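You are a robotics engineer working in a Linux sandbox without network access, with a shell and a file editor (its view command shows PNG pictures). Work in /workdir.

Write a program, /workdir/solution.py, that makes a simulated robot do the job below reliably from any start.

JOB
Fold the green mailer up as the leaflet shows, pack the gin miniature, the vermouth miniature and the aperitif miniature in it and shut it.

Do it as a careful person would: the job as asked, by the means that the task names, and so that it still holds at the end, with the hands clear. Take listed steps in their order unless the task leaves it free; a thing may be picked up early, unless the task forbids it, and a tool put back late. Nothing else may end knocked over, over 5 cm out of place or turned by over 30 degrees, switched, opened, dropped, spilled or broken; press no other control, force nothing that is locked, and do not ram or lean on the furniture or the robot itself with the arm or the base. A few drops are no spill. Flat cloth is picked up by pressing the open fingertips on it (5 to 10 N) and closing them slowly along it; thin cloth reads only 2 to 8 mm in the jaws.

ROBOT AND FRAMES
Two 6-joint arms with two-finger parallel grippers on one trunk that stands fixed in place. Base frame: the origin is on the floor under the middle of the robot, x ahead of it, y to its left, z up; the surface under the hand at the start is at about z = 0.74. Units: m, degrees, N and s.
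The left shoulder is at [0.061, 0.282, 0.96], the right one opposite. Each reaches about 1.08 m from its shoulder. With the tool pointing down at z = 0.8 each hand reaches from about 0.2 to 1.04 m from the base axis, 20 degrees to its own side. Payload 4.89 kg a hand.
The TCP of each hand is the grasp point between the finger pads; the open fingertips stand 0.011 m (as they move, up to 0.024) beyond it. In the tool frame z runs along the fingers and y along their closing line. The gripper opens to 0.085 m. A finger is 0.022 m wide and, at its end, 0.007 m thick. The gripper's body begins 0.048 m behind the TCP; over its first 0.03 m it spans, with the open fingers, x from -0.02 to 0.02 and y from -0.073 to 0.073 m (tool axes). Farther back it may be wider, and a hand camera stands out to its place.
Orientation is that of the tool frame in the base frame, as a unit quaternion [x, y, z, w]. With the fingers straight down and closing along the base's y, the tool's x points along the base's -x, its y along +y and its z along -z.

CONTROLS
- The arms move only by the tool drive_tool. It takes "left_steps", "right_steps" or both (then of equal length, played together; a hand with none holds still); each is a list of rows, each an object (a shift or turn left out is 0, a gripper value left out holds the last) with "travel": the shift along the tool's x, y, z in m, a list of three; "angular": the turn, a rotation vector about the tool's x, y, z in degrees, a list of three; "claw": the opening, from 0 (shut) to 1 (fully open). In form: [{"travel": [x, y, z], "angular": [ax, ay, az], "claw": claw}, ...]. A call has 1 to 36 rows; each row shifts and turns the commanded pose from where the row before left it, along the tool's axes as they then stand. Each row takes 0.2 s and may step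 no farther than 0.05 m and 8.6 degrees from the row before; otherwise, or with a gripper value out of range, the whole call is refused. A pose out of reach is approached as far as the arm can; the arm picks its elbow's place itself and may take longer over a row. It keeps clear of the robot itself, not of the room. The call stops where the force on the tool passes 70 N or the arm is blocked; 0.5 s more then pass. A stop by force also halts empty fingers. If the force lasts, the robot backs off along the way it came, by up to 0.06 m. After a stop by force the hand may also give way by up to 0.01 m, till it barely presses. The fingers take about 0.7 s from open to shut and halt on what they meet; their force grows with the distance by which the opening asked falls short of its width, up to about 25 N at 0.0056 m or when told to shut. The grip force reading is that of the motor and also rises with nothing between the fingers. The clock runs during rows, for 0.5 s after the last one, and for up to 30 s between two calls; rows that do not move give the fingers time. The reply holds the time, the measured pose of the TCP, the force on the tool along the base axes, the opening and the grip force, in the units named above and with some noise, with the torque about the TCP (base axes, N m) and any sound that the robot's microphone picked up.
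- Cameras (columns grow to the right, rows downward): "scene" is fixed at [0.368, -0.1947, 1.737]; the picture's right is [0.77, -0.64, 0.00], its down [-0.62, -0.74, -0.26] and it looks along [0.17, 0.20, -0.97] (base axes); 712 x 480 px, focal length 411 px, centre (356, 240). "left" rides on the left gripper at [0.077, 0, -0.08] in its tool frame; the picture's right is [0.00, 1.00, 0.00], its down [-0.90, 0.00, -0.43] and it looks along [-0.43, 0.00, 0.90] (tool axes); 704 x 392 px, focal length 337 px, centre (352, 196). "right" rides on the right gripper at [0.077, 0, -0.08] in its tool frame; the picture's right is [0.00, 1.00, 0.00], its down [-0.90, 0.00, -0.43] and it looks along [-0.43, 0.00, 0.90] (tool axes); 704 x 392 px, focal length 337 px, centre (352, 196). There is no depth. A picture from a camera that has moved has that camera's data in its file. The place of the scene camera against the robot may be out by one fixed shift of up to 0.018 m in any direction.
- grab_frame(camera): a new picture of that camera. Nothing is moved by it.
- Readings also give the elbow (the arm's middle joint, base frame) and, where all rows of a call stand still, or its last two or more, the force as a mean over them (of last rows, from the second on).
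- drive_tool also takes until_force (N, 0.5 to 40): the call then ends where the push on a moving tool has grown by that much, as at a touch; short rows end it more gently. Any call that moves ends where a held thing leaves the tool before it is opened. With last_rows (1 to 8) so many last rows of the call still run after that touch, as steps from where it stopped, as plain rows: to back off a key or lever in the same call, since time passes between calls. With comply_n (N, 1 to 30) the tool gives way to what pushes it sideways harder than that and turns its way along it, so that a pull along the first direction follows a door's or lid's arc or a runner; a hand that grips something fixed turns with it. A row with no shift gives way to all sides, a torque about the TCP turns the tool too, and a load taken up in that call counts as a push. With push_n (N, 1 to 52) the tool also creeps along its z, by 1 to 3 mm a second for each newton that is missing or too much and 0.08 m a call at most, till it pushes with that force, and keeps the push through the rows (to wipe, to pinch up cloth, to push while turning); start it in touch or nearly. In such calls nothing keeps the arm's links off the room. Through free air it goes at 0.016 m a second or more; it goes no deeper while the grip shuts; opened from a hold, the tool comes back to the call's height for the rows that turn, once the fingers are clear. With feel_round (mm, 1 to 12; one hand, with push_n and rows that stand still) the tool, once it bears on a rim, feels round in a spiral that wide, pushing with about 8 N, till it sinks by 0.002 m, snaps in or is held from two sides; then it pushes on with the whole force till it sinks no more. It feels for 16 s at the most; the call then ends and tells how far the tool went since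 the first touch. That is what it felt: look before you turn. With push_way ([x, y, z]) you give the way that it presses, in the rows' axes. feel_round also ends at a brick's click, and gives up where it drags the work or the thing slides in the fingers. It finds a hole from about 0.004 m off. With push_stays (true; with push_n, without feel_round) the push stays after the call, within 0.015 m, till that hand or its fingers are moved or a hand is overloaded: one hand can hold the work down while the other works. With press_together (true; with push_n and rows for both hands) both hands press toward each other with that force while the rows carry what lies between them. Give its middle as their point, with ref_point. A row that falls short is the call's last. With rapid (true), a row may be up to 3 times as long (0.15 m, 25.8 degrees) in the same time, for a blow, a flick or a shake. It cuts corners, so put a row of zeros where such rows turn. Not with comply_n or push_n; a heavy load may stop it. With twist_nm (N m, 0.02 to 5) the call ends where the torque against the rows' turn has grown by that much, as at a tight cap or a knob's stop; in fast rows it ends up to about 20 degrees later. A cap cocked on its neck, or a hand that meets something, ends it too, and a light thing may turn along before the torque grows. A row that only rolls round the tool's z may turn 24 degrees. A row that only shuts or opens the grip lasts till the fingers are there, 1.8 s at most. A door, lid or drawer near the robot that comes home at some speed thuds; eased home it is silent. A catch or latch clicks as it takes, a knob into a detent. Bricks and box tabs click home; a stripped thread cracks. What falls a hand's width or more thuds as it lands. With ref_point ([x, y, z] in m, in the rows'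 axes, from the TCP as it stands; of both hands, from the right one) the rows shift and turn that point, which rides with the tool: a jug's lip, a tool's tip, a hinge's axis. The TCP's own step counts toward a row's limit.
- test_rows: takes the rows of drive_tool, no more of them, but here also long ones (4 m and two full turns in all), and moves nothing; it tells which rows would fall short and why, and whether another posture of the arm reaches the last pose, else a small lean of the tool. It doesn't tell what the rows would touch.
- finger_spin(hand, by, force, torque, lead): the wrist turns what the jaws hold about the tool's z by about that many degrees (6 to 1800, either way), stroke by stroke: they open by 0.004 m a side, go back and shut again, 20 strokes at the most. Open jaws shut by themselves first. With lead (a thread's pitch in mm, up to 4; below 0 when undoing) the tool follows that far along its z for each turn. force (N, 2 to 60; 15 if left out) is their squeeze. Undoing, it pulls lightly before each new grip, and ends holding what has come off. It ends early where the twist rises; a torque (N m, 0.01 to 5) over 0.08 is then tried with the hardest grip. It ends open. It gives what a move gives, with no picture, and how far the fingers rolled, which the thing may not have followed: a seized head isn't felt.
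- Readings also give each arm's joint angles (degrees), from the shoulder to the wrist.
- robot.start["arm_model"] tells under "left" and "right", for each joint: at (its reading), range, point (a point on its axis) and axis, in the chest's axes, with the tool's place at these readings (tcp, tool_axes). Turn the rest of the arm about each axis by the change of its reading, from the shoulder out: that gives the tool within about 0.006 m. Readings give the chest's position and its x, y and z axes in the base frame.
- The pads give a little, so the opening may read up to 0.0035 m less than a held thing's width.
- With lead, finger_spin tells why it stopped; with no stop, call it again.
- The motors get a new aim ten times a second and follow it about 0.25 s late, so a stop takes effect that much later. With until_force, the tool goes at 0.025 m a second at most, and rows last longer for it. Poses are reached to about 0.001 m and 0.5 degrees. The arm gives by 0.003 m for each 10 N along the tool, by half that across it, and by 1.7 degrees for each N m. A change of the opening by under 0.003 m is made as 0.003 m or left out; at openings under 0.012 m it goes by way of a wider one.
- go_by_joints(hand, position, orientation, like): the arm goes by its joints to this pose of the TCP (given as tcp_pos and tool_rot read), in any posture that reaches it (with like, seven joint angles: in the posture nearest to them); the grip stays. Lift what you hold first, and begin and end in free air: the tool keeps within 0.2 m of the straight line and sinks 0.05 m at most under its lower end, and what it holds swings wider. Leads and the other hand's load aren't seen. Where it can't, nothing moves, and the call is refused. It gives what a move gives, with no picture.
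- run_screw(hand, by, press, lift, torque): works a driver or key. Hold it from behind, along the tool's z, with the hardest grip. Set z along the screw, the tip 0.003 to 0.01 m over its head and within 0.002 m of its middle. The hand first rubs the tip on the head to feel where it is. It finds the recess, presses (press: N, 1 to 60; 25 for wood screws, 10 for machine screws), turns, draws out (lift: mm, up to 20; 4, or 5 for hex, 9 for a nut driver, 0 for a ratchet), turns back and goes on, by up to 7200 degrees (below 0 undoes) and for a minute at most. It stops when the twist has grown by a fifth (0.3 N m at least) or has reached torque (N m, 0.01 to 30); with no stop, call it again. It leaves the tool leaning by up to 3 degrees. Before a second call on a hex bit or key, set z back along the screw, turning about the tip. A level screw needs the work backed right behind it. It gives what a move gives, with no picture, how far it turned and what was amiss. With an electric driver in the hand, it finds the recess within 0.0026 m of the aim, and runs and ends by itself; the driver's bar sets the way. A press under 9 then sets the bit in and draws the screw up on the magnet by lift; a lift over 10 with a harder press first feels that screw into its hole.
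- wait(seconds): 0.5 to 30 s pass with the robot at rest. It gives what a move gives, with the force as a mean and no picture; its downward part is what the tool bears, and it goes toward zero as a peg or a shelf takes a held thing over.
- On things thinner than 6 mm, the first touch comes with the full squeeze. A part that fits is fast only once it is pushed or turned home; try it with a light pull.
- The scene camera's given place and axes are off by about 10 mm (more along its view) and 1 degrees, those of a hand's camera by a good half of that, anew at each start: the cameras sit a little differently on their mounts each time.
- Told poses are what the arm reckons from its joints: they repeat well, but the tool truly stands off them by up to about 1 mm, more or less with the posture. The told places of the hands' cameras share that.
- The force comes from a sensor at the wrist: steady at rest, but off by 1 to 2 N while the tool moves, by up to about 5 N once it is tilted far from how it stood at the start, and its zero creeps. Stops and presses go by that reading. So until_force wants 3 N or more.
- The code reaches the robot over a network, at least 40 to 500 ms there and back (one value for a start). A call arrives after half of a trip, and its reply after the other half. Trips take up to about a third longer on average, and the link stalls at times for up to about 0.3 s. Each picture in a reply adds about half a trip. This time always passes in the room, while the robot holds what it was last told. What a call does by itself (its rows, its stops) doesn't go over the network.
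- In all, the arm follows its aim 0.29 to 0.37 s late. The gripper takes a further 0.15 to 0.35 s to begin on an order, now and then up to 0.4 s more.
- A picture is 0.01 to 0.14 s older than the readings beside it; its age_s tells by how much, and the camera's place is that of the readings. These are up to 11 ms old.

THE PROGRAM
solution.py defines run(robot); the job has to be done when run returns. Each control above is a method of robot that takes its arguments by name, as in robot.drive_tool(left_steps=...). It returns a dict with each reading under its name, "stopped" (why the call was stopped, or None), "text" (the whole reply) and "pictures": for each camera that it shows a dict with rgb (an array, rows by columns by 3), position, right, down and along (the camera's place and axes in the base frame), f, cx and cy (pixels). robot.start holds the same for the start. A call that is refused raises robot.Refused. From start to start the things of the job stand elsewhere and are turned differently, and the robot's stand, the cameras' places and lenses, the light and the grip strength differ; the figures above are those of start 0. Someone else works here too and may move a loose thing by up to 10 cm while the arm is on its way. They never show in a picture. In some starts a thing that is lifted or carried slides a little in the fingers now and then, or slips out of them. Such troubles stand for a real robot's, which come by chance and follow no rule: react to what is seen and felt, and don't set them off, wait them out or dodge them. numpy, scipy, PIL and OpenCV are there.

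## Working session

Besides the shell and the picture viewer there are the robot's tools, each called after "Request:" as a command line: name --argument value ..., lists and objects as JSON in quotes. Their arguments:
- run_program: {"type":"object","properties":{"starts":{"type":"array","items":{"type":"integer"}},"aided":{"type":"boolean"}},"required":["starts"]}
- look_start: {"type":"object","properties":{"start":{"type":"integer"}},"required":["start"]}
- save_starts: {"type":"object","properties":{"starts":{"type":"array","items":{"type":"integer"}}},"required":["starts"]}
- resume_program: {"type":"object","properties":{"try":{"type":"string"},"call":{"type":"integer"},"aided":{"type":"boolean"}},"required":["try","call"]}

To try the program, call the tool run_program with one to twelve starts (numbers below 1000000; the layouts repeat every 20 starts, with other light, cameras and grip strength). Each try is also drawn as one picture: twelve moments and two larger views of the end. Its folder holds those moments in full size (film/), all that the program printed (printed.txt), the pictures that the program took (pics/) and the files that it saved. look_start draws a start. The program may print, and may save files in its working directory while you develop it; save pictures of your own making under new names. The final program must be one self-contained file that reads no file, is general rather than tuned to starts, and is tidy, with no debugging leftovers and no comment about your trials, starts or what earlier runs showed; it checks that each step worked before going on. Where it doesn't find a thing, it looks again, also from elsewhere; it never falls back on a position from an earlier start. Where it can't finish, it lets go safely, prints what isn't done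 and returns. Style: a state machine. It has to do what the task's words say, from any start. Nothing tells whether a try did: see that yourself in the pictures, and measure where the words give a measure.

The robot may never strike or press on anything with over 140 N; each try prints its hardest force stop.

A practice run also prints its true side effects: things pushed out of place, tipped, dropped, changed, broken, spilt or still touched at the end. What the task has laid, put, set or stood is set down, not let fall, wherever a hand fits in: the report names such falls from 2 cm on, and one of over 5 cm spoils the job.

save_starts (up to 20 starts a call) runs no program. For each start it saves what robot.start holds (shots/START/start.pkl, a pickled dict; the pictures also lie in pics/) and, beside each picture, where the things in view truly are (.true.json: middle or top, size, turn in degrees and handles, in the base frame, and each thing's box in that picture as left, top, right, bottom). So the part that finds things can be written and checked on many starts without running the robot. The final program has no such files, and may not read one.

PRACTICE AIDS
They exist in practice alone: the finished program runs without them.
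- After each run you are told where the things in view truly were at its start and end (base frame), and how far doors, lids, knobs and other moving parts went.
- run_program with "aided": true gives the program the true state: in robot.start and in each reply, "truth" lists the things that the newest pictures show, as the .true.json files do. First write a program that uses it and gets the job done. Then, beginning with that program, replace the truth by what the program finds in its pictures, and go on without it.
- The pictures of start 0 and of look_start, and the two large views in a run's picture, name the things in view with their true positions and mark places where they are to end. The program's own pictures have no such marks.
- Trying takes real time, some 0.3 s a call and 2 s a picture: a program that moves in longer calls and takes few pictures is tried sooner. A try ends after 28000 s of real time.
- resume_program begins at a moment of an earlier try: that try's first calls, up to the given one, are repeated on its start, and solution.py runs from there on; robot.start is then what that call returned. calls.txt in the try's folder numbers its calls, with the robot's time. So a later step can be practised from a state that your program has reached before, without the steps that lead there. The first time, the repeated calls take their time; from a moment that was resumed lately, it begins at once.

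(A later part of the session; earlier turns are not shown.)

```bash
cd /workdir; cat src/h_carry.py src/i_job.py src/x_dev.py src/z_debug.py dev/mk dev/L
```

```text
# ---------------------------------------------------------------- moving things about

Grip = namedtuple("Grip", "turn y lean x")  # against the miniature's frame; x is where it is lowered in
GRIPS = {"gin": Grip(180, 12, -20, 22), "vermouth": Grip(180, 12, -20, -22), "aperitif": Grip(0, -34, 0, 0)}
WIDE, TIGHT, LOOSE = 78.0, 34.0, 50.0  # openings round a miniature


class Packer(Folder):
    """The hands' moves that slide the blank and carry the miniatures."""

    def cage(self, frames, sense, front):
        """Ways for two fingertips in opposite notches of the blank, which take it along these frames."""
        def seated(frame, x, y, yaw):
            inside = frame.to_base([x, y, 0])[0] - front
            return frame.way(x, y, np.interp(inside, [-40, -25, 4, 14], [-6, 0.3, 0.3, -0.1]), yaw)

        seats = notches(sense)
        line = np.subtract(*frames[0].to_base(seats))
        if not -100 <= sense * wrap(bearing(line) - SQUARE) < 80:
            seats, line = seats[::-1], -line
        spare = min(85 - sense * wrap(bearing(line) - SQUARE), 120)
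        frames = [frame for frame in frames if abs(frame.yaw - frames[0].yaw) <= spare]
        paths = {}
        for side, (x, y, _) in zip(SIDES, seats):
            for yaw in -90 * np.sign(x) * np.array([1, -1]):
                paths[side] = [seated(frame, x, y, yaw) for frame in frames]
                if all(abs(self.arms.roll(side, way)) < 160 for way in paths[side]):
                    break
        return paths

    def push_blank(self, frames, sense, front):
        paths = self.cage(frames, sense, front)
        frame = frames[0]
        beside = {}
        for side, path in paths.items():
            away = np.sign(frame.to_local(path[0].tip)) * [5, 5, 0]
            beside[side] = path[0]._replace(tip=path[0].tip + frame.axes @ away)
        self.arms.move({side: [raised(way, 150), raised(way, 80)] for side, way in beside.items()}, settle=1)
        self.confirm()
        self.arms.move({side: [raised(way, 10)] for side, way in beside.items()})
        self.arms.move({side: [way, paths[side][0]] for side, way in beside.items()}, step=5)
        self.note('caged')
        self.arms.move(paths, step=9, settle=2)
        self.note('pushed')
        self.arms.move({side: [raised(path[-1], 150)] for side, path in paths.items()})

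    def grip_frame(self, name, frame, pose):
        """The frame in which the hand takes a miniature, turned a little if the wrist can't roll so far."""
        frame = frame.shifted(yaw=GRIPS[name].turn)
        roll = self.arms.roll(self.side, frame.way(*pose))
        return frame.shifted(yaw=np.clip(roll, -170, 170) - roll)

    def pick(self, name, frame, y, lean, height):
        """Come down over a miniature, look at it closely, grip it and lift it to this height."""
        for hover in ((height + 20, 55), (55,), (55,), (55,)):
            grip = self.grip_frame(name, frame, (0, y, 55, 0, 0, lean))
            self.go([(0, y, z, 0, 0, lean, WIDE) for z in hover], frame=grip, settle=2)
            expected, frame = frame, find_bottles(self.eyes.look(HAND[self.side])).get(name)
            if frame is None:
                raise Setback(f"the {name} miniature is not under the hand")
            if np.linalg.norm(frame.xy - expected.xy) < 12 and abs(wrap(frame.yaw - expected.yaw)) < 10:
                break
        grip = self.grip_frame(name, frame, (0, y, 55, 0, 0, lean))
        self.go([(0, y, 35, 0, 0, lean, WIDE)], frame=grip, step=20)
        if self.go([(0, y, 8, 0, 0, lean, WIDE)], frame=grip, step=8, touch=10):
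            raise Setback(f"the fingers met something beside the {name} miniature")
        self.go([(0, y, 8, 0, 0, lean, TIGHT)], frame=grip, settle=3)
        self.go([(0, y, height, 0, 0, lean, TIGHT)], frame=grip, step=25, settle=2)
        self.note('picked ' + name)
        if abs(self.arms.gap(self.side) - 43) > 5:
            raise Setback(f"the {name} miniature is not in the hand")

    def set_down(self, frame, x, y, lean, floor):
        """Lower the miniature in the hand till it touches, and open the fingers a little."""
        self.go([(x, y, floor + 22, 0, 0, lean, TIGHT)], frame=frame, step=15, settle=1)
        self.go([(x, y, floor + 6.5, 0, 0, lean, TIGHT)], frame=frame, step=3, touch=4)
        self.note('down')
        z = frame.to_local(self.arms.measured(self.side).tip)[2]
        self.go([(x, y, z + 1, 0, 0, lean, LOOSE)], frame=frame, settle=3)

    def park(self, name, frame, place, height):
        """Lay a miniature at this place, turned as its packing grip wants it."""
        y = 12 if GRIPS[name].turn else -12
        self.pick(name, frame, y, 0, height)
        frame = Frame(*place, SQUARE)
        self.go([(0, y, height, 0, 0, 0, TIGHT)], frame=frame, step=35)
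        self.set_down(frame, 0, y, 0, 0)
        self.go([(0, y, 10, 0, 0, 0, 60), (0, y, 130, 0, 0, 0, 60)], frame=frame, step=30)

    def stow(self, name, frame):
        """Lay a miniature in the mailer; the first two are then pushed aside."""
        _, y, lean, x = GRIPS[name]
        self.pick(name, frame, y, lean, 95)
        x, y = x * self.side, y + 3
        self.go([(290, 0, 95, 0, 0, lean, TIGHT)], step=35)
        self.go([(150, -50, 95, 0, 0, lean, TIGHT), (x, y - 15, 95, 0, 0, lean, TIGHT), (x, y, 85, 0, 0, lean, TIGHT)], step=35)
        self.set_down(self.mailer.frame, x, y, lean, 3)
        if x:
            way = np.sign(x)

            def pushing(depth, tilt, back=0):
                tip = [way * depth, y, 13] + hand_axes(0, -way * tilt, lean) @ [0, -25 * way, -back]
                return (*tip, 0, -way * tilt, lean, LOOSE)

            self.go([pushing(-3, 10), pushing(5, 20), pushing(18, 28), pushing(30, 30)], step=6, settle=2)
            self.go([pushing(26, 30), pushing(26, 30, 30), (0, 0, 80, 0, 0, lean, LOOSE)], step=20)
        self.go([(0, y - 10 * abs(np.sign(x)), 115, 0, 0, lean, LOOSE)], step=20, settle=1)
        self.note('stowed')
        self.go([(150, -60, 140, 0, 10, -10)])


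# ---------------------------------------------------------------- the job

class Job(Packer):
    def __init__(self, robot):
        super().__init__(robot)
        self.room = self.goal = None
        self.bottles = {}
        self.packed = []
        self.attempts = Counter()

    def attempt(self, step, limit=4):
        """Count a go at this step; gives the number of earlier ones."""
        self.attempts[step] += 1
        if self.attempts[step] > limit:
            raise Defeat(f"could not {step}")
        return self.attempts[step] - 1

    def back_off(self):
        """Draw both hands back along their fingers and up."""
        paths = {}
        for side in SIDES:
            way = self.arms.aim[side]
            way = way._replace(tip=way.tip - way.axes[:, 2] * np.clip(TABLE + 130 - way.tip[2], 0, 70))
            paths[side] = [way, raised(way, max(TABLE + 150 - way.tip[2], 0))]
        self.arms.move(paths, step=15)

    def observe(self):
        self.both(Frame(max(self.mailer.frame.xy[0], 500), self.mailer.frame.xy[1], SQUARE), (220, -60, 210, 60, 30, -12))
        views = self.eyes.look()
        self.locate(views)
        self.bottles.update(find_bottles(views, 0.65))

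    def locate(self, views):
        rough = self.eyes.search(views, self.mailer, self.mailer.frame.yaw + np.arange(-20, 21, 4))
        self.mailer, share = self.eyes.refine(views, rough, {})

    def survey(self):
        self.both(Frame(620, 0, SQUARE), (380, -40, 330, 90, 12))
        shots, flat = [self.eyes.look()], Mailer(Frame(600, 0, 0))
        frames = [self.eyes.search(shots[0][:1], flat, range(-180, 180, 4)).frame]
        x, y = frames[0].shifted(0, MIDDLE).xy
        for frame, pose in ((Frame(max(x, 540), y, SQUARE), (200, -190, 300, 15, 20, -10)),
                            (Frame(x, y, SQUARE), (190, 0, 220, 120, 10))):
            self.both(frame, pose)
            shots.append(self.eyes.look())
            frames.append(self.eyes.search(shots[-1], flat, frames[0].yaw + np.arange(-12, 13, 4)).frame)
        self.mailer, share = self.eyes.calibrate(shots, frames)
        self.bottles = find_bottles(sum(shots, []))
        self.room = Room([views[0] for views in shots], self.mailer, self.bottles)
        self.goal = self.room.workplace()
        return "clear"

    def route(self):
        return self.room.route(self.mailer.frame, self.goal)

    def handy(self, name, frame):
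        """Whether the packing grip has room: the camera leans neither over the mailer nor far back."""
        grip = frame.shifted(yaw=GRIPS[name].turn)
        x, y, _ = self.goal.to_local(grip.to_base([0, -130, 0]))
        return abs(x) > 200 and y < 260 and 390 < np.linalg.norm(frame.xy - [60, -420 * np.sign(x)]) < 880

    def clear(self):
        swept = paint([part for frame in self.route() for part in placed(frame, OUTLINES.values())])
        keep_out = cv2.dilate(swept, np.ones((7, 7))) | paint(placed(self.goal, WORK_ZONE))
        for name, frame in self.bottles.items():
            if (footprint(frame, 0) & keep_out).any() or not self.handy(name, frame):
                self.attempt(f"move the {name} miniature out of the way")
                others = [other for key, other in self.bottles.items() if key != name]
                own = 1 if frame.xy[1] < self.goal.xy[1] else -1
                for self.side in (own, -own):
                    place = self.room.parking(self.side, frame.xy, keep_out, others)
                    if place:
                        break
                self.go(other=[(-330, 0, 250, -90, -10)], frame=self.goal)
                self.park(name, frame, place, 45)
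                self.bottles[name] = Frame(*place, SQUARE + GRIPS[name].turn)
                self.observe()
                return "clear"
        return "place"

    def place(self):
        x, y, _ = self.goal.to_local(self.mailer.frame.origin)
        need = wrap(self.goal.yaw - self.mailer.frame.yaw)
        if abs(x) < 18 and -7 < y < 9 and abs(need) < 4:
            return "walls"
        self.attempt("lay the blank square", 12)
        sense = 1 if need > 0 else -1
        route = self.room.route(self.mailer.frame, self.goal.shifted(0, -np.clip(y, -3, 3), 1.5 * sense))
        if self.room.margin(route[0], sense) < min(20, self.room.margin(route[0], -sense)):
            route, sense = [frame for frame in route if frame.yaw == route[0].yaw], -sense
        self.push_blank(route, sense, self.room.front)
        self.observe()
        return "clear"

    def walls(self):
        if min(self.mailer["front"], self.mailer["back"]) > 25:
            return "back"
        earlier = self.attempt("raise the front and back walls", 8)
        self.side = SIDES[earlier // 2 % 2]
        self.hold_back()
        if self.mailer["back"] < 6:
            self.lift_front((7, 5.5, 8)[earlier % 3])
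        self.raise_front()
        self.raise_back()
        self.observe()
        return "walls"

    def back(self):
        if min(self.mailer["front"], self.mailer["back"]) > 70:
            return "ears"
        self.attempt("stand the front and back walls upright")
        self.side = 1
        self.crease_back()
        self.crease_front()
        self.observe()
        return "back"

    def ears(self):
        for self.side in SIDES:
            ways = [way for way, ear in ((1, "back ear"), (-1, "front ear")) if self.mailer[ear, self.side] < 65]
            if ways:
                self.attempt(f"fold the {HAND[self.side]} ears in")
                self.hold_floor()
                for way in ways:
                    self.crease_ear(way)
                self.leave_floor()
                self.observe()
                return "ears"
        return "square"

    def square(self):
        self.side = 1
        self.attempt("square the walls")
        self.hold_floor()
        self.square_back()
        self.square_front()
        self.leave_floor()
        self.observe()
        return "sides"

    def sides(self):
        for self.side in SIDES:
            outer, top, inner = (self.mailer[name, self.side] for name in ("outer", "top", "inner"))
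            if abs(outer - 90) > 8 or top + inner < 165:
                earlier = self.attempt(f"roll the {HAND[self.side]} side in", 8)
                self.hold_floor()
                if 135 * sind(outer) + 65 * sind(top + inner) < 20:
                    self.lift_side((5.5, 4.5, 6.5)[earlier % 3])
                self.roll_side()
                self.leave_floor()
                self.observe()
                return "sides"
        return "pack"

    def pack(self):
        for name in BOTTLES:
            if name not in self.packed:
                self.attempt(f"pack the {name} miniature")
                frame = self.bottles[name]
                self.side = 1 if frame.xy[1] < self.goal.xy[1] else -1
                self.go([(290, -20, 170, 0, 10)], [(-290, -20, 200, -45, -15)])
                self.stow(name, frame)
                self.packed.append(name)
                self.observe()
                return "pack"
        return "wings"

    def wings(self):
        for self.side in SIDES:
            if self.mailer["wing", self.side] < 86:
                self.attempt(f"fold the {HAND[self.side]} wing in")
                self.crease_wing()
                self.observe()
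                return "wings"
        return "lid"

    def lid(self):
        if self.mailer["lid"] > 84 and self.mailer["tuck"] > 75:
            return "done"
        self.attempt("shut the lid", 1)
        self.side = 1
        self.shut_lid()
        self.observe()
        return "lid"

import base64, zlib
class Spy:
    def __init__(s, robot): s.r = robot; s.T = {}; s.pics = {}; s.Refused = robot.Refused; s.start = robot.start; s.n = 0
    def __getattr__(s, name):
        def call(**k):
            r = getattr(s.r, name)(**k); s.T.update(truth_of(r)); s.n += 1
            if name == 'grab_frame': s.pics[k['camera']] = r['pictures'][k['camera']]
            return r
        return call
def freeze(v):
    if isinstance(v, Frame): return ('#F', *v.xy, v.yaw)
    if isinstance(v, Mailer): return ('#M', freeze(v.frame), v.angles)
    if isinstance(v, Room): return ('#R', v.__dict__)
    if type(v) is dict: return {k: freeze(x) for k, x in v.items()}
    return v
def thaw(v):
    if type(v) is dict: return {k: thaw(x) for k, x in v.items()}
    if type(v) is tuple and v and isinstance(v[0], str):
        if v[0] == '#F': return Frame(*v[1:])
        if v[0] == '#M': return Mailer(thaw(v[1]), v[2])
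        if v[0] == '#R': r = Room.__new__(Room); r.__dict__ = v[1]; return r
    return v
class Dev(Job):
    def __init__(s, robot):
        s.spy = Spy(robot); super().__init__(s.spy); s.sets = []; s.seen = {}; s.saved = {}; s.state = getattr(s, 'state', 'survey')
        if RESUME:
            d = thaw(pickle.loads(zlib.decompress(base64.b64decode(RESUME)))); s.eyes.errors, s.eyes.wood, n, *aim = d.pop('_'); s.spy.n += n; s.arms.aim.update({k: Way(*w) for a in aim for k, w in a.items()}); s.__dict__.update(d)
    def save(s):
        s.saved[s.spy.n] = zlib.compress(pickle.dumps(freeze({**{k: v for k, v in s.__dict__.items() if k not in ('spy', 'arms', 'eyes', 'sets', 'saved', 'robot', 'views')}, '_': (s.eyes.errors, s.eyes.wood, s.spy.n, {k: tuple(w) for k, w in s.arms.aim.items()})})))
        pickle.dump(s.saved, open('saved.pkl', 'wb'))
    def changes(s):
        A = true_angles(s.spy.T); D = {n: a for n, a in A.items() if abs(a - s.seen.get(n, 0)) > 1.5}; s.seen.update(D); return angles_text(D)
    def note(s, tag, force=0):
        F = s.mailer.frame.mirror(s.side); A = s.arms
        if force or not QUIET: log('  #%d %s' % (s.spy.n, tag), ' | '.join(f"{HAND[k][0]} {f3(F.to_local(A.measured(k).tip))} F {f3(A.force(k) @ F.axes * [s.side, 1, 1])}" + (f" w{A.gap(k):.0f}" if A.gap(k) > 1 else '') for k in (s.side, -s.side)), s.changes(), A.heard)
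    def dump(s, tag):
        s.sets.append({'tag': tag, 'n': s.spy.n, 'pics': dict(s.spy.pics), 'truth': dict(s.spy.T), 'errors': dict(s.eyes.errors), 'wood': s.eyes.wood, 'frame': (*s.mailer.frame.xy, s.mailer.frame.yaw), 'angles': s.mailer.angles})
        pickle.dump(s.sets, open('sets.pkl', 'wb'))
    def shot(s, c, tag=''):
        s.k = getattr(s, 'k', 0) + 1; im = s.spy.grab_frame(camera=c)['pictures'][c]['rgb'][:, :, ::-1].copy()
        cv2.putText(im, f'{s.k} {tag}', (5, 20), 0, 0.6, (0, 255, 255), 2); cv2.imwrite(f's{s.k:02d}.png', im)
    def locate(s, views):
        s.dump(s.state)
        s.mailer = Mailer(true_frame(s.spy.T), true_angles(s.spy.T))
        log('#%d %s' % (s.spy.n, s.state), '%.0f,%.0f,%.0f' % (*s.mailer.frame.xy, s.mailer.frame.yaw), s.changes(), s.arms.heard)
def run(robot):
    J = Dev(robot)
    if 'experiment' in globals(): return experiment(J)
    while J.state != 'done':
        J.save(); log('== #%d' % J.spy.n, J.state, 't=%.0f' % J.arms.reply['clock']) if not QUIET else 0; J.arms.heard = ''
        try: J.state = getattr(J, J.state)()
        except Setback as e:
            log('SETBACK in', J.state, e); J.note('at', 1)
            if J.state in ('pack', 'clear', 'lid'): break
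            J.back_off(); J.observe()
        except Defeat as e: log('DEFEAT', e); break
    log('END', J.state, 't=%.0f' % J.arms.reply['clock'])


# ======================================================= development only
import pickle, time
_log = open("log.txt", "w")
def log(*a):
    print(*a, file=_log, flush=True)
def f3(v): return ','.join('%.1f' % x for x in v)
def truth_of(reply):
    return {t['name']: t for t in reply.get('truth', [])}
def true_frame(T, name='green mailer'):
    t = T[name]; return Frame(t['centre'][0] * 1000, t['centre'][1] * 1000, t['yaw'])
TN = {'front wall': 'front', 'back wall': 'back', 'lid': 'lid', 'tuck flap': 'tuck'}
for _s, _n in ((1, 'right '), (-1, 'left ')):
    TN.update({_n + a: (b, _s) for a, b in (('front ear', 'front ear'), ('back ear', 'back ear'), ('lid wing', 'wing'), ('outer wall', 'outer'), ('wall top', 'top'), ('inner wall', 'inner'))})
def short(n): return n[0].upper() if isinstance(n, str) else ('r' if n[1] > 0 else 'l') + ''.join(w[0] for w in n[0].split()).upper()
def true_angles(T): return {TN[n[13:]]: t['now'] for n, t in T.items() if n[13:] in TN and 'now' in t}
def angles_text(A): return ' '.join('%s=%.0f' % (short(n), a) for n, a in sorted(A.items(), key=lambda k: short(k[0])))
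#!/usr/bin/env python3
"""dev/mk [-e experiment.py] [-q] [run call]: build solution.py with the debug harness"""
import sys,glob,pickle,base64,ast,os
os.chdir('/workdir'); a=sys.argv[1:]; extra=''; quiet='-q' in a; a=[x for x in a if x!='-q']
if a[:1]==['-e']: extra=open(a[1]).read(); a=a[2:]
res=base64.b64encode(pickle.load(open(f'runs/{a[0]}/saved.pkl','rb'))[int(a[1])]).decode() if a else ''
s=''.join(open(f).read() for f in sorted(glob.glob('src/[a-i]_*.py'))+['src/z_debug.py'])+f'RESUME={res!r}\nQUIET={quiet}\n'+open('src/x_dev.py').read()+extra
ast.parse(s); open('solution.py','w').write(s)
#!/bin/bash
cut -c1-200 $(ls -d /workdir/runs/*|tail -1)/log.txt
```

```bash
cd /workdir; cat src/c_eyes.py src/d_bottles.py src/e_room.py; ls runs | tail -8; ls start0/pics pics | head -30
```

```text
# ---------------------------------------------------------------- pictures

class View:
    """One picture, with its pixels sorted by colour against that of the table's wood."""

    def __init__(self, camera, picture, wood):
        self.camera = camera
        self.told_axes = np.array([picture[key] for key in ("right", "down", "along")], float)
        self.told_eye = 1000 * np.array(picture["position"], float)
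        self.focal, self.centre = picture["f"], np.array([picture["cx"], picture["cy"]]) - 0.5
        self.correct(np.zeros(6))
        self.rgb = cv2.GaussianBlur(np.float32(picture["rgb"]), (0, 0), 0.7)
        red, green, blue = np.moveaxis(np.log(self.rgb + 4), 2, 0)
        if camera not in wood:
            woody = (green - red < -0.1) & (green - blue > 0.2) & (self.rgb[..., 0] > 60)
            wood[camera] = [np.median(tone[woody]) for tone in (green - red, green - blue, self.rgb[..., 1])]
        self.greener = green - red - wood[camera][0]
        self.yellower = green - blue - wood[camera][1]
        self.wood_light = wood[camera][2]
        self.card = (self.greener > 0.36) & (self.yellower > -0.27) & (self.rgb[..., 1] > 12)
        self.table = (abs(self.greener) < 0.13) & (abs(self.yellower) < 0.18) & (self.rgb[..., 0] > 25)
        self.vote = np.float32(self.card) - np.float32(self.table)

    def correct(self, error):
        """Allow for the camera's mounting error: a shift and a turn in its own axes."""
        self.eye = self.told_eye + error[:3] @ self.told_axes
        self.axes = turn(*error[3:]) @ self.told_axes

    def project(self, points):
        local = (points - self.eye) @ self.axes.T
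        return self.focal * local[..., :2] / np.maximum(local[..., 2:], 20) + self.centre

    @staticmethod
    def sample(image, pixels, outside=0.0):
        """The image's values at an array (rows, columns, 2) of pixel places."""
        pixels = np.float32(np.clip(pixels, -1e4, 1e4))
        return cv2.remap(np.float32(image), pixels, None, cv2.INTER_LINEAR, borderValue=outside)

    def silhouette(self, mailer):
        mask = np.zeros(self.card.shape, np.uint8)
        for name, outline in OUTLINES.items():
            corners = np.clip(self.project(mailer.on_face(name, outline, self.eye)), -3000, 3000)
            cv2.fillPoly(mask, [np.int32(np.round(8 * corners))], 1, shift=3)
        return mask

    def agreement(self, mailer):
        """The card-coloured less the table-coloured area (in mm2) that this mailer would cover."""
        mask = self.silhouette(mailer)
        scale = np.linalg.norm(self.eye - mailer.frame.origin) / self.focal
        return cv2.mean(self.vote, mask)[0] * cv2.countNonZero(mask) * scale ** 2

    def edges(self, mailer, reach):
        """Where the card's outline is seen against the table, within reach (pixels) of this mailer's.

        Gives {panel: (points of the blank, normals in the picture, pixels found)}.
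        """
        mask = self.silhouette(mailer)
        offsets = np.arange(-reach - 3, reach + 3.1, 0.5)
        found = {}
        for name, rim in RIMS.items():
            pixel, along, outside = np.moveaxis(self.project(mailer.on_face(name, rim, self.eye)), 1, 0)
            normal = (along - pixel)[:, ::-1] * [1, -1]
            length = np.linalg.norm(normal, axis=1, keepdims=True) + 1e-9
            width = np.sum(normal / length * (outside - pixel), axis=1, keepdims=True)
            normal *= np.sign(width) / length
            free = self.sample(mask, pixel[:, None] + normal[:, None] * [[2.5], [5]], 1.0).max(axis=1) == 0
            keep = np.flatnonzero(free & (abs(width[:, 0]) > 0.15 * length[:, 0]))
            if not len(keep):
                continue
            line = pixel[keep, None] + normal[keep, None] * offsets[:, None]
            colour = self.sample(self.rgb, line)
            tone, card, table = colour[..., 1] - colour[..., 0], *(self.sample(m, line) for m in (self.card, self.table))
            slope = tone[:, 4:-8] - tone[:, 8:-4]
            valid = (card[:, 1:-11] > 0.5) & (np.maximum(table[:, 10:-2], table[:, 12:]) > 0.5)
            best = np.argmax(np.where(valid, slope, 0) / (1 + (offsets[6:-6] / reach) ** 2), axis=1)
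            rows = np.flatnonzero(valid[np.arange(len(keep)), best])
            near = best[rows, None] + np.arange(3, 9)
            drop = np.maximum(tone[rows[:, None], near] - tone[rows[:, None], near + 1], 0) + 1e-6
            offset = np.sum(drop * (offsets[near] + 0.25), axis=1) / drop.sum(axis=1)
            keep = keep[rows]
            found[name] = (rim[keep, 0], normal[keep], pixel[keep] + normal[keep] * offset[:, None])
        return found

    def misfit(self, mailer, edges):
        parts = [np.sum((self.project(mailer.on_face(name, points, self.eye)) - pixels) * normals, axis=1)
                 for name, (points, normals, pixels) in edges.items()]
        return np.concatenate(parts + [np.zeros(0)])


def fit_outlines(arrange, start, spread, reaches):
    """The parameters near start that lay the model on the outlines seen, and the share that fits.

    arrange(parameters) gives the pairs of view and mailer; spread is each parameter's uncertainty.
    """
    start, spread = np.array(start, float), np.array(spread, float)
    guess, error = start.copy(), np.zeros(0)
    for reach in reaches:
        edges = [view.edges(mailer, reach) for view, mailer in arrange(guess)]

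        def misfit(parameters):
            return np.concatenate([view.misfit(mailer, marks)
                                   for (view, mailer), marks in zip(arrange(parameters), edges)])

        before = misfit(guess)
        slopes = np.array([misfit(guess + 0.01 * unit) - before for unit in np.eye(len(guess))]).T / 0.01
        step = np.zeros(len(guess))
        for scale in reach / np.array([1.5, 3, 4, 5, 5]):
            weight = 0.3 / (1 + ((before + slopes @ step) / scale) ** 2) ** 2
            step = -np.linalg.solve((slopes.T * weight) @ slopes + np.diag(spread ** -2),
                                    (slopes.T * weight) @ before + (guess - start) / spread ** 2)
        guess, error = guess + step, before + slopes @ step
    return guess, np.sum(abs(error) < 1.5) / max(len(error), 80)


CELL = 4.0
GRID = np.stack(np.meshgrid(np.arange(100, 1200, CELL), np.arange(-700, 750, CELL), indexing="ij"), axis=-1)


def from_above(view, image, height=0.0):
    """An image of the view, laid on the grid at this height over the table."""
    points = np.dstack([GRID, np.full(GRID.shape[:2], TABLE + height)])
    return view.sample(image, view.project(points))


def paint(polygons, corner=GRID[0, 0], shape=GRID.shape[:2]):
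    """A map of the grid, or of a part that starts at corner, that is 1 inside these polygons."""
    mask = np.zeros(shape, np.uint8)
    for polygon in polygons:
        cells = (np.asarray(polygon)[:, :2] - corner) / CELL
        cv2.fillPoly(mask, [np.int32(np.round(8 * cells[:, ::-1]))], 1, shift=3)
    return mask


def stamp(polygons):
    """A small map of polygons that are given round the origin."""
    return paint(polygons, np.array([-85, -85]) * CELL, (171, 171))


def under(scores, pattern):
    """For each cell of the grid, the sum of scores under a stamp whose origin lies there."""
    return cv2.filter2D(np.float32(scores), -1, np.float32(pattern), borderType=cv2.BORDER_CONSTANT)


def peak(scores):
    """The highest of the grid's scores and its place."""
    cell = np.unravel_index(np.argmax(scores), scores.shape)
    return (scores[cell], *GRID[cell])


class Eyes:
    """Takes pictures and finds the mailer in them."""

    def __init__(self, robot):
        self.robot = robot
        self.wood = {}
        self.errors = {camera: np.zeros(6) for camera in ("scene", "left", "right")}

    def look(self, *cameras):
        views = []
        for camera in cameras or self.errors:
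            view = View(camera, self.robot.grab_frame(camera=camera)["pictures"][camera], self.wood)
            view.correct(self.errors[camera])
            views.append(view)
        return views

    @staticmethod
    def search(views, mailer, yaws):
        """The best coarse place on the whole table for a mailer folded like this one."""
        scores = np.clip(sum(from_above(view, view.vote) for view in views), -1, 1)
        eye, best = views[0].eye, (-np.inf,)
        for yaw in yaws:
            trial = Mailer(Frame(*mailer.frame.xy, yaw), mailer.angles)
            faces = [trial.on_face(name, outline, eye) for name, outline in OUTLINES.items()]
            shadows = [eye + (face - eye) * (eye[2] - TABLE) / (eye[2] - face[:, 2:]) for face in faces]
            best = max(best, (*peak(under(scores, stamp([part - trial.frame.origin for part in shadows]))), yaw))
        return Mailer(Frame(*best[1:]), mailer.angles)

    def calibrate(self, shots, frames):
        """Find the cameras' mounting errors from sets of views of the flat blank, lying near frames."""
        def arrange(parameters):
            for views, place in zip(shots, parameters[18:].reshape(-1, 3)):
                mailer = Mailer(Frame(*place))
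                for view in views:
                    view.correct(parameters[:18].reshape(3, 6)[list(self.errors).index(view.camera)])
                    yield view, mailer

        start = [*np.concatenate(list(self.errors.values())), *np.ravel([[*f.xy, f.yaw] for f in frames])]
        spread = [14] * 3 + [1] * 3 + ([5] * 3 + [0.6] * 3) * 2 + [50, 50, 10] * len(shots)
        fitted, share = fit_outlines(arrange, start, spread, (20, 20, 14, 10, 6, 4, 3, 3))
        self.errors = dict(zip(self.errors, fitted[:18].reshape(3, 6)))
        return [mailer for _, mailer in arrange(fitted)][-1], share

    @staticmethod
    def refine(views, mailer, spreads, reaches=(12, 8, 5, 3, 3)):
        """Fit the mailer's place, and the angles named in spreads, to its outline in the views."""
        def build(parameters):
            return Mailer(Frame(*parameters[:3]), {**mailer.angles, **dict(zip(spreads, parameters[3:]))})

        start = [*mailer.frame.xy, mailer.frame.yaw, *(mailer[name] for name in spreads)]
        fitted, share = fit_outlines(lambda parameters: zip(views, [build(parameters)] * len(views)),
                                     start, [30, 30, 10, *spreads.values()], reaches)
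        return build(fitted), share


# ---------------------------------------------------------------- the miniatures

BOTTLES = ("gin", "vermouth", "aperitif")
Find = namedtuple("Find", "score name frame")


def bottle_parts():
    """Points on a lying miniature, whose neck is its +y, and on the ground round it."""
    x, y = (grid.ravel() for grid in np.meshgrid(np.arange(-45, 46, 2.5), np.arange(-70, 71, 2.5)))
    outside = np.maximum(abs(x) - np.interp(y, [14.5, 28.5], [22, 7]), abs(y) - 48.5)
    label = (abs(x) < 16.5) & (abs(y + 18.5) < 18)
    points = np.c_[x, y, np.interp(y, [14.5, 28.5], [20, 16])]
    return {"label": points[label], "glass": points[(outside < 0) & ~label & (y < 30)],
            "ends": points[(outside < -1) & (abs(y) > 30)],
            "ring": points[(outside > 4) & (outside < 10)],
            "flanks": points[(outside > 4) & (abs(x) < 23) & (abs(y - 38) < 11)]}


BOTTLE_PARTS = bottle_parts()


def lattice(*axes):
    return np.stack(np.meshgrid(*axes), axis=-1).reshape(-1, len(axes))


class BottleFinder:
    """Looks for miniatures in one view: a white label on coloured glass, with table or card round it."""

    def __init__(self, view):
        self.view = view
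        greener, yellower, light = view.greener, view.yellower, view.rgb[..., 1] / view.wood_light
        ground = view.table | view.card
        self.glass = {"gin": (yellower < -0.42) & (greener > 0.2) & ~ground,
                      "vermouth": (abs(greener + 0.42) < 0.26) & (light < 0.6),
                      "aperitif": (greener < -0.68) | ((greener < -0.25) & (light > 0.6) & (yellower < 0))}
        label = (abs(greener - 0.2) < 0.2) & (abs(yellower + 0.27) < 0.2) & (light > 0.7) & ~ground
        masks = {"label": label, "glass": np.any(list(self.glass.values()), axis=0),
                 "ends": ~ground, "ring": ground, "flanks": ground}
        self.masks = {part: np.float32(mask) for part, mask in masks.items()}

    def share(self, mask, part, places, height, sparse=1):
        """For each place (x, y, yaw), the share of this part of a miniature that lies in the mask."""
        cos, sin = cosd(places[:, 2:]), sind(places[:, 2:])
        x, y, z = BOTTLE_PARTS[part][::sparse].T
        points = np.dstack([places[:, :1] + cos * x - sin * y, places[:, 1:2] + sin * x + cos * y,
                            np.broadcast_to(TABLE + height + z, (len(places), len(z)))])
        values = self.view.sample(mask, self.view.project(points))
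        if part in ("ring", "flanks"):  # the ground shows past the top edge or past the bottom edge
            values = np.maximum(values, self.view.sample(mask, self.view.project(points - [0, 0, 16])))
        return values.mean(axis=1)

    def fit(self, places, height=0.0, parts=tuple(BOTTLE_PARTS)):
        """The best find near one of these places; its score is 1 for a perfect fit."""
        def best_of(trials, sparse):
            shares = np.array([self.share(self.masks[part], part, trials, height, sparse) for part in parts])
            scores = np.prod(shares + 0.25, axis=0) / 1.25 ** len(parts)
            return trials[np.argmax(scores)], scores.max()

        def polished(place):
            for size in (4, 4, 3, 2, 2, 1, 1, 0.5):
                place, score = best_of(place + lattice(*[(-size, 0, size)] * 3) * [1, 1, 1.5], 1)
            return place, score

        first = polished(best_of(places, 7)[0])
        flipped = Frame(*first[0]).shifted(0, -37, 180)
        place, score = max(first, polished(np.array([*flipped.xy, flipped.yaw])), key=lambda fit: fit[1])
        shares = {name: self.share(mask, "glass", place[None], height)[0] for name, mask in self.glass.items()}
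        name = max(shares, key=shares.get)
        return Find(score if shares[name] > 0.12 else 0.0, name, Frame(*place))

    def search(self):
        """The likeliest finds on the whole table."""
        glass, label, ground = (from_above(self.view, self.masks[part], 20) for part in ("glass", "label", "ring"))
        promise = np.sqrt(cv2.GaussianBlur(glass, (0, 0), 5) * (cv2.GaussianBlur(label, (0, 0), 4) + 0.03))
        promise *= cv2.blur(ground, (35, 35)) ** 2
        offsets = np.arange(-24, 25, 8)
        for _ in range(7):
            place = peak(promise)[1:]
            promise[np.linalg.norm(GRID - place, axis=2) < 48] = 0
            yield self.fit(lattice(offsets, offsets, range(0, 360, 15)) + [*place, 0])


def find_bottles(views, least=0.3):
    """{name: frame} of the miniatures that these views show."""
    found = {}
    for find in sorted((find for view in views for find in BottleFinder(view).search()), key=lambda f: -f.score):
        apart = all(np.linalg.norm(find.frame.xy - frame.xy) > 40 for frame in found.values())
        if find.score > least and find.name not in found and apart:
            found[find.name] = find.frame
    return found


# ---------------------------------------------------------------- room on the table

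MIDDLE = 57.0  # y of the flat blank's middle
WORK_ZONE = [oblong(-300, 300, -45, 45), oblong(-200, 200, -175, 285), oblong(-150, 150, 285, 300)]
SQUARE = -90.0  # the mailer's yaw when its front faces the robot


def placed(frame, polygons):
    return [frame.to_base(np.c_[polygon, np.zeros(len(polygon))]) for polygon in polygons]


def footprint(frame, margin):
    """The map of a miniature with a margin round it."""
    return paint(placed(frame, [oblong(-22 - margin, 22 + margin, -48 - margin, 48 + margin)]))


def notches(sense):
    """The opposite notches in which two fingertips, bearing on the ears' ends, turn the blank in this sense."""
    return np.array([[158.5, 70.8 * sense, 0], [-158.5, -70.8 * sense, 0]])


class Room:
    """The part of the table that is bare but for the things of the job."""

    def __init__(self, views, mailer, bottles):
        self.seen = from_above(views[0], np.ones(views[0].table.shape)) > 0.99
        lit = [view.card | view.table & (view.rgb[..., 1] > 0.45 * view.wood_light) for view in views]
        bare = np.max([from_above(view, mask) for view, mask in zip(views, lit)], axis=0) > 0.5
        blank = paint(placed(mailer.frame, OUTLINES.values()))
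        things = cv2.dilate(blank, np.ones((5, 5))) + sum(footprint(frame, 18) for frame in bottles.values())
        bare = cv2.morphologyEx(cv2.medianBlur(np.uint8(bare | (things > 0)), 3), cv2.MORPH_OPEN, np.ones((7, 7)))
        parts = cv2.connectedComponents(bare, connectivity=4)[1]
        bare = parts == np.median(parts[blank > 0])
        across = bare.any(axis=0) & ~blank.any(axis=0) & (abs(GRID[0, :, 1]) < 450)
        self.front = np.percentile(GRID[np.argmax(bare, axis=0)[across], 0, 0], 30)
        self.bare = bare & (GRID[..., 0] > self.front)

    def workplace(self):
        """A frame square to the robot and within its reach, with room to turn and fold the blank."""
        circle = [248 * ray(angle) + [0, MIDDLE] for angle in range(0, 360, 10)]
        zone = stamp(placed(Frame(0, 0, SQUARE), WORK_ZONE + [circle]))
        x, y = np.moveaxis(GRID, 2, 0)
        blocked = cv2.GaussianBlur(np.float32(self.seen & ~self.bare & (x > self.front + 25)), (0, 0), 2)
        cost = under(blocked, zone) + abs(x - 550) / 10 + abs(y) / 4
        cost[(x < np.clip(self.front + 148, 455, 640)) | (x > 650) | (abs(y) > 90)] = np.inf
        return Frame(*peak(-cost)[1:], SQUARE)

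    def margin(self, frame, sense):
        """How far inside the table's front edge the nearer of two notches lies."""
        return frame.to_base(notches(sense))[:, 0].min() - self.front

    def route(self, start, goal):
        """The frames of a blank that slides to goal and then turns, with its notches over the table."""
        angle, turning = wrap(goal.yaw - start.yaw), []
        for part in np.linspace(0, angle, 2 + int(abs(angle) / 6)):
            frame = Frame(*goal.shifted(0, MIDDLE).xy, start.yaw + part).shifted(0, -MIDDLE)
            short = max(0, 28 - self.margin(frame, 1), 28 - self.margin(frame, -1))
            turning.append(Frame(*(frame.xy + [short, 0]), frame.yaw))
        count = 1 + int(np.linalg.norm(turning[0].xy - start.xy) / 25)
        return [Frame(*xy, start.yaw) for xy in np.linspace(start.xy, turning[0].xy, count, endpoint=False)] + turning

    def parking(self, side, near, keep_out, others):
        """The nearest place with room for a miniature and the fingers of this hand, or None."""
        clear = np.uint8(self.bare & (sum(footprint(frame, 5) for frame in others) == 0))
        room = cv2.erode(clear, np.ones((31, 29)), borderValue=0) & cv2.erode(np.uint8(keep_out == 0), np.ones((29, 17)))
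        reach = np.linalg.norm(GRID - [60, -420 * side], axis=2)
        clearance = CELL * cv2.distanceTransform(room, cv2.DIST_L2, 3)
        cost = np.linalg.norm(GRID - near, axis=2) - 5 * np.minimum(clearance, 25)
        cost[(room == 0) | (reach < 400) | (reach > 870) | (GRID[..., 0] < 380)] = np.inf
        score, *place = peak(-cost)
        return place if np.isfinite(score) else None
049_start0
050_start0
051_start0
052_start0
053_start0
054_start0
055_start0
056_start0
pics:

start0/pics:
000_left.json
000_left.png
000_right.json
000_right.png
000_scene.json
000_scene.png
```

View /workdir/start0/pics/000_scene.png

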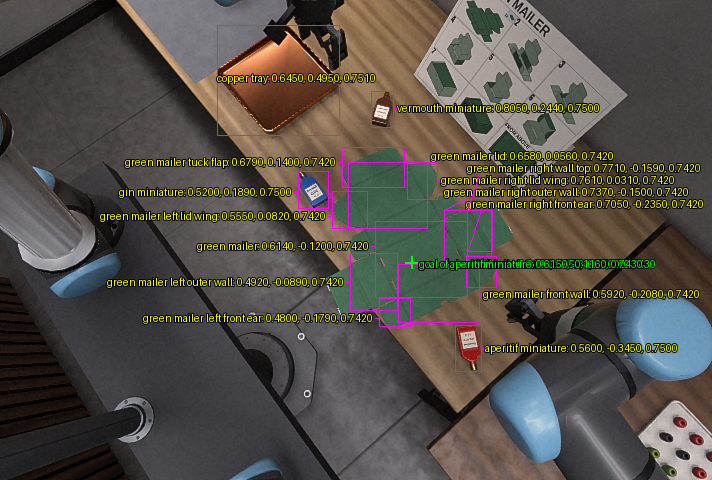

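```bash
cd /workdir; dev/L; ls runs/056_start0 runs/056_start0/film; cat dev/mont.py; grep -n "side\|roll" dev/st1_ok.py | head -40
```

```text
  #192 lifted 0.0,0.0 r 255.5,-0.9,39.6 F 0.1,-0.7,-0.9 | l -43.4,-7.1,4.3 F -2.7,-5.1,22.1 rT=16 
  #195 up 0.0,0.0 r 94.0,-1.6,113.7 F 1.3,-0.6,0.4 | l -43.3,-6.9,4.3 F -2.3,-4.3,21.8 rBE=86 rFE=87 rI=8 rO=77 rT=32 
  #197 over 0.0,0.0 r 82.5,-1.9,69.3 F 1.3,-1.1,1.5 w70 | l -43.3,-6.9,4.3 F -2.3,-4.0,21.7 rBE=96 rFE=93 rI=27 rO=91 rT=65 
  #199 240 0.0,0.0 r 93.1,-2.1,21.3 F -0.3,-0.9,1.0 w70 | l -43.3,-6.8,4.3 F -2.2,-4.0,21.9 rBE=91 rFE=90 rI=84 rO=89 
  #201 68 0.0,0.0 r 102.2,-2.1,10.3 F -1.7,-1.2,1.0 w70 | l -43.3,-6.8,4.3 F -2.2,-3.8,21.8 rI=98 rT=64 
  #203 40 0.0,0.0 r 88.0,-1.8,9.3 F -0.3,-1.0,-1.2 w40 | l -43.3,-6.8,4.3 F -1.9,-3.9,21.8 rI=102 rT=61 
  #205 24 0.0,0.0 r 88.3,-2.5,10.2 F -1.7,-2.0,-1.4 w24 | l -43.2,-6.8,4.3 F -2.0,-3.6,21.7 rI=109 
  #207 pinch 0.0,0.0 r 90.7,-2.0,10.4 F 4.6,-0.0,-1.0 w9 | l -43.2,-6.8,4.3 F -2.3,-3.8,22.0 rI=118 
  #209 z10 0.0,0.0 r 90.6,-1.9,10.4 F 5.5,-3.0,0.9 w9 | l -43.3,-6.6,4.3 F -2.4,-3.3,21.3  
  #211 z8 0.0,0.0 r 90.6,-1.8,10.3 F 4.1,-2.2,6.4 w9 | l -43.3,-6.6,4.3 F -2.1,-2.5,21.0  
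  #213 z6 0.0,1.0 r 90.6,-1.8,10.3 F 4.8,-3.9,11.2 w9 | l -43.3,-6.6,4.3 F -2.0,-2.5,21.2  
  #215 open 0.0,1.0 r 88.9,-2.3,10.8 F 0.0,0.1,-1.1 w40 | l -43.3,-6.4,4.1 F -2.3,-3.2,21.6 rI=107 rT=56 
  #218 press 0.0,1.0 r 89.0,-3.1,71.8 F 0.2,-4.4,14.7 | l -43.3,-6.4,4.2 F -1.6,-2.1,20.9 rBE=84 rFE=85 rI=82 rO=37 rT=39 
  #220 press 0.0,1.0 r 88.7,-3.0,71.4 F 0.4,-5.3,19.4 | l -43.3,-6.4,4.2 F -1.8,-1.7,20.7  
  #222 press 0.0,1.0 r 88.1,-2.8,71.0 F 0.4,-6.4,26.2 | l -43.3,-6.4,4.2 F -1.6,-1.6,20.4 rBE=87 
  #224 press 0.0,1.0 r 88.3,-2.6,70.7 F 0.3,-5.5,30.1 | l -43.2,-6.4,4.2 F -1.4,-1.4,20.5  
runs/056_start0:
calls.txt
film
film.png
log.txt
pics
printed.txt
solution.py

runs/056_start0/film:
00_404s.png
01_431s.png
02_441s.png
03_448s.png
04_452s.png
05_454s.png
06_457s.png
07_459s.png
08_462s.png
09_467s.png
10_469s.png
11_472s.png
import sys,glob,cv2,numpy as np,os
d=sys.argv[1] if len(sys.argv)>1 and sys.argv[1]!='-' else sorted(glob.glob('/workdir/runs/*'))[-1]
fs=sorted(glob.glob(d+'/s[0-9]*.png'))
if len(sys.argv)>2: fs=[d+'/s%02d.png'%int(k) for k in sys.argv[2].split(',')]
ims=[]
for f in fs:
    im=cv2.imread(f)
    if im.shape[0]>400: im=im[44:436,4:708]
    ims.append(cv2.resize(im,(704,392)))
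nc=2 if len(ims)<=6 else 3
if nc==3: ims=[cv2.resize(i,(528,294),interpolation=cv2.INTER_AREA) for i in ims]
while len(ims)%nc: ims.append(np.zeros_like(ims[0]))
cv2.imwrite('/workdir/v/a.jpg',np.vstack([np.hstack(ims[k:k+nc]) for k in range(0,len(ims),nc)]),[1,90])
print(d,len(fs))
91:def side_lift(G,sg):
102:def side_roll(G,sg):
125:    park(G,'side')
```

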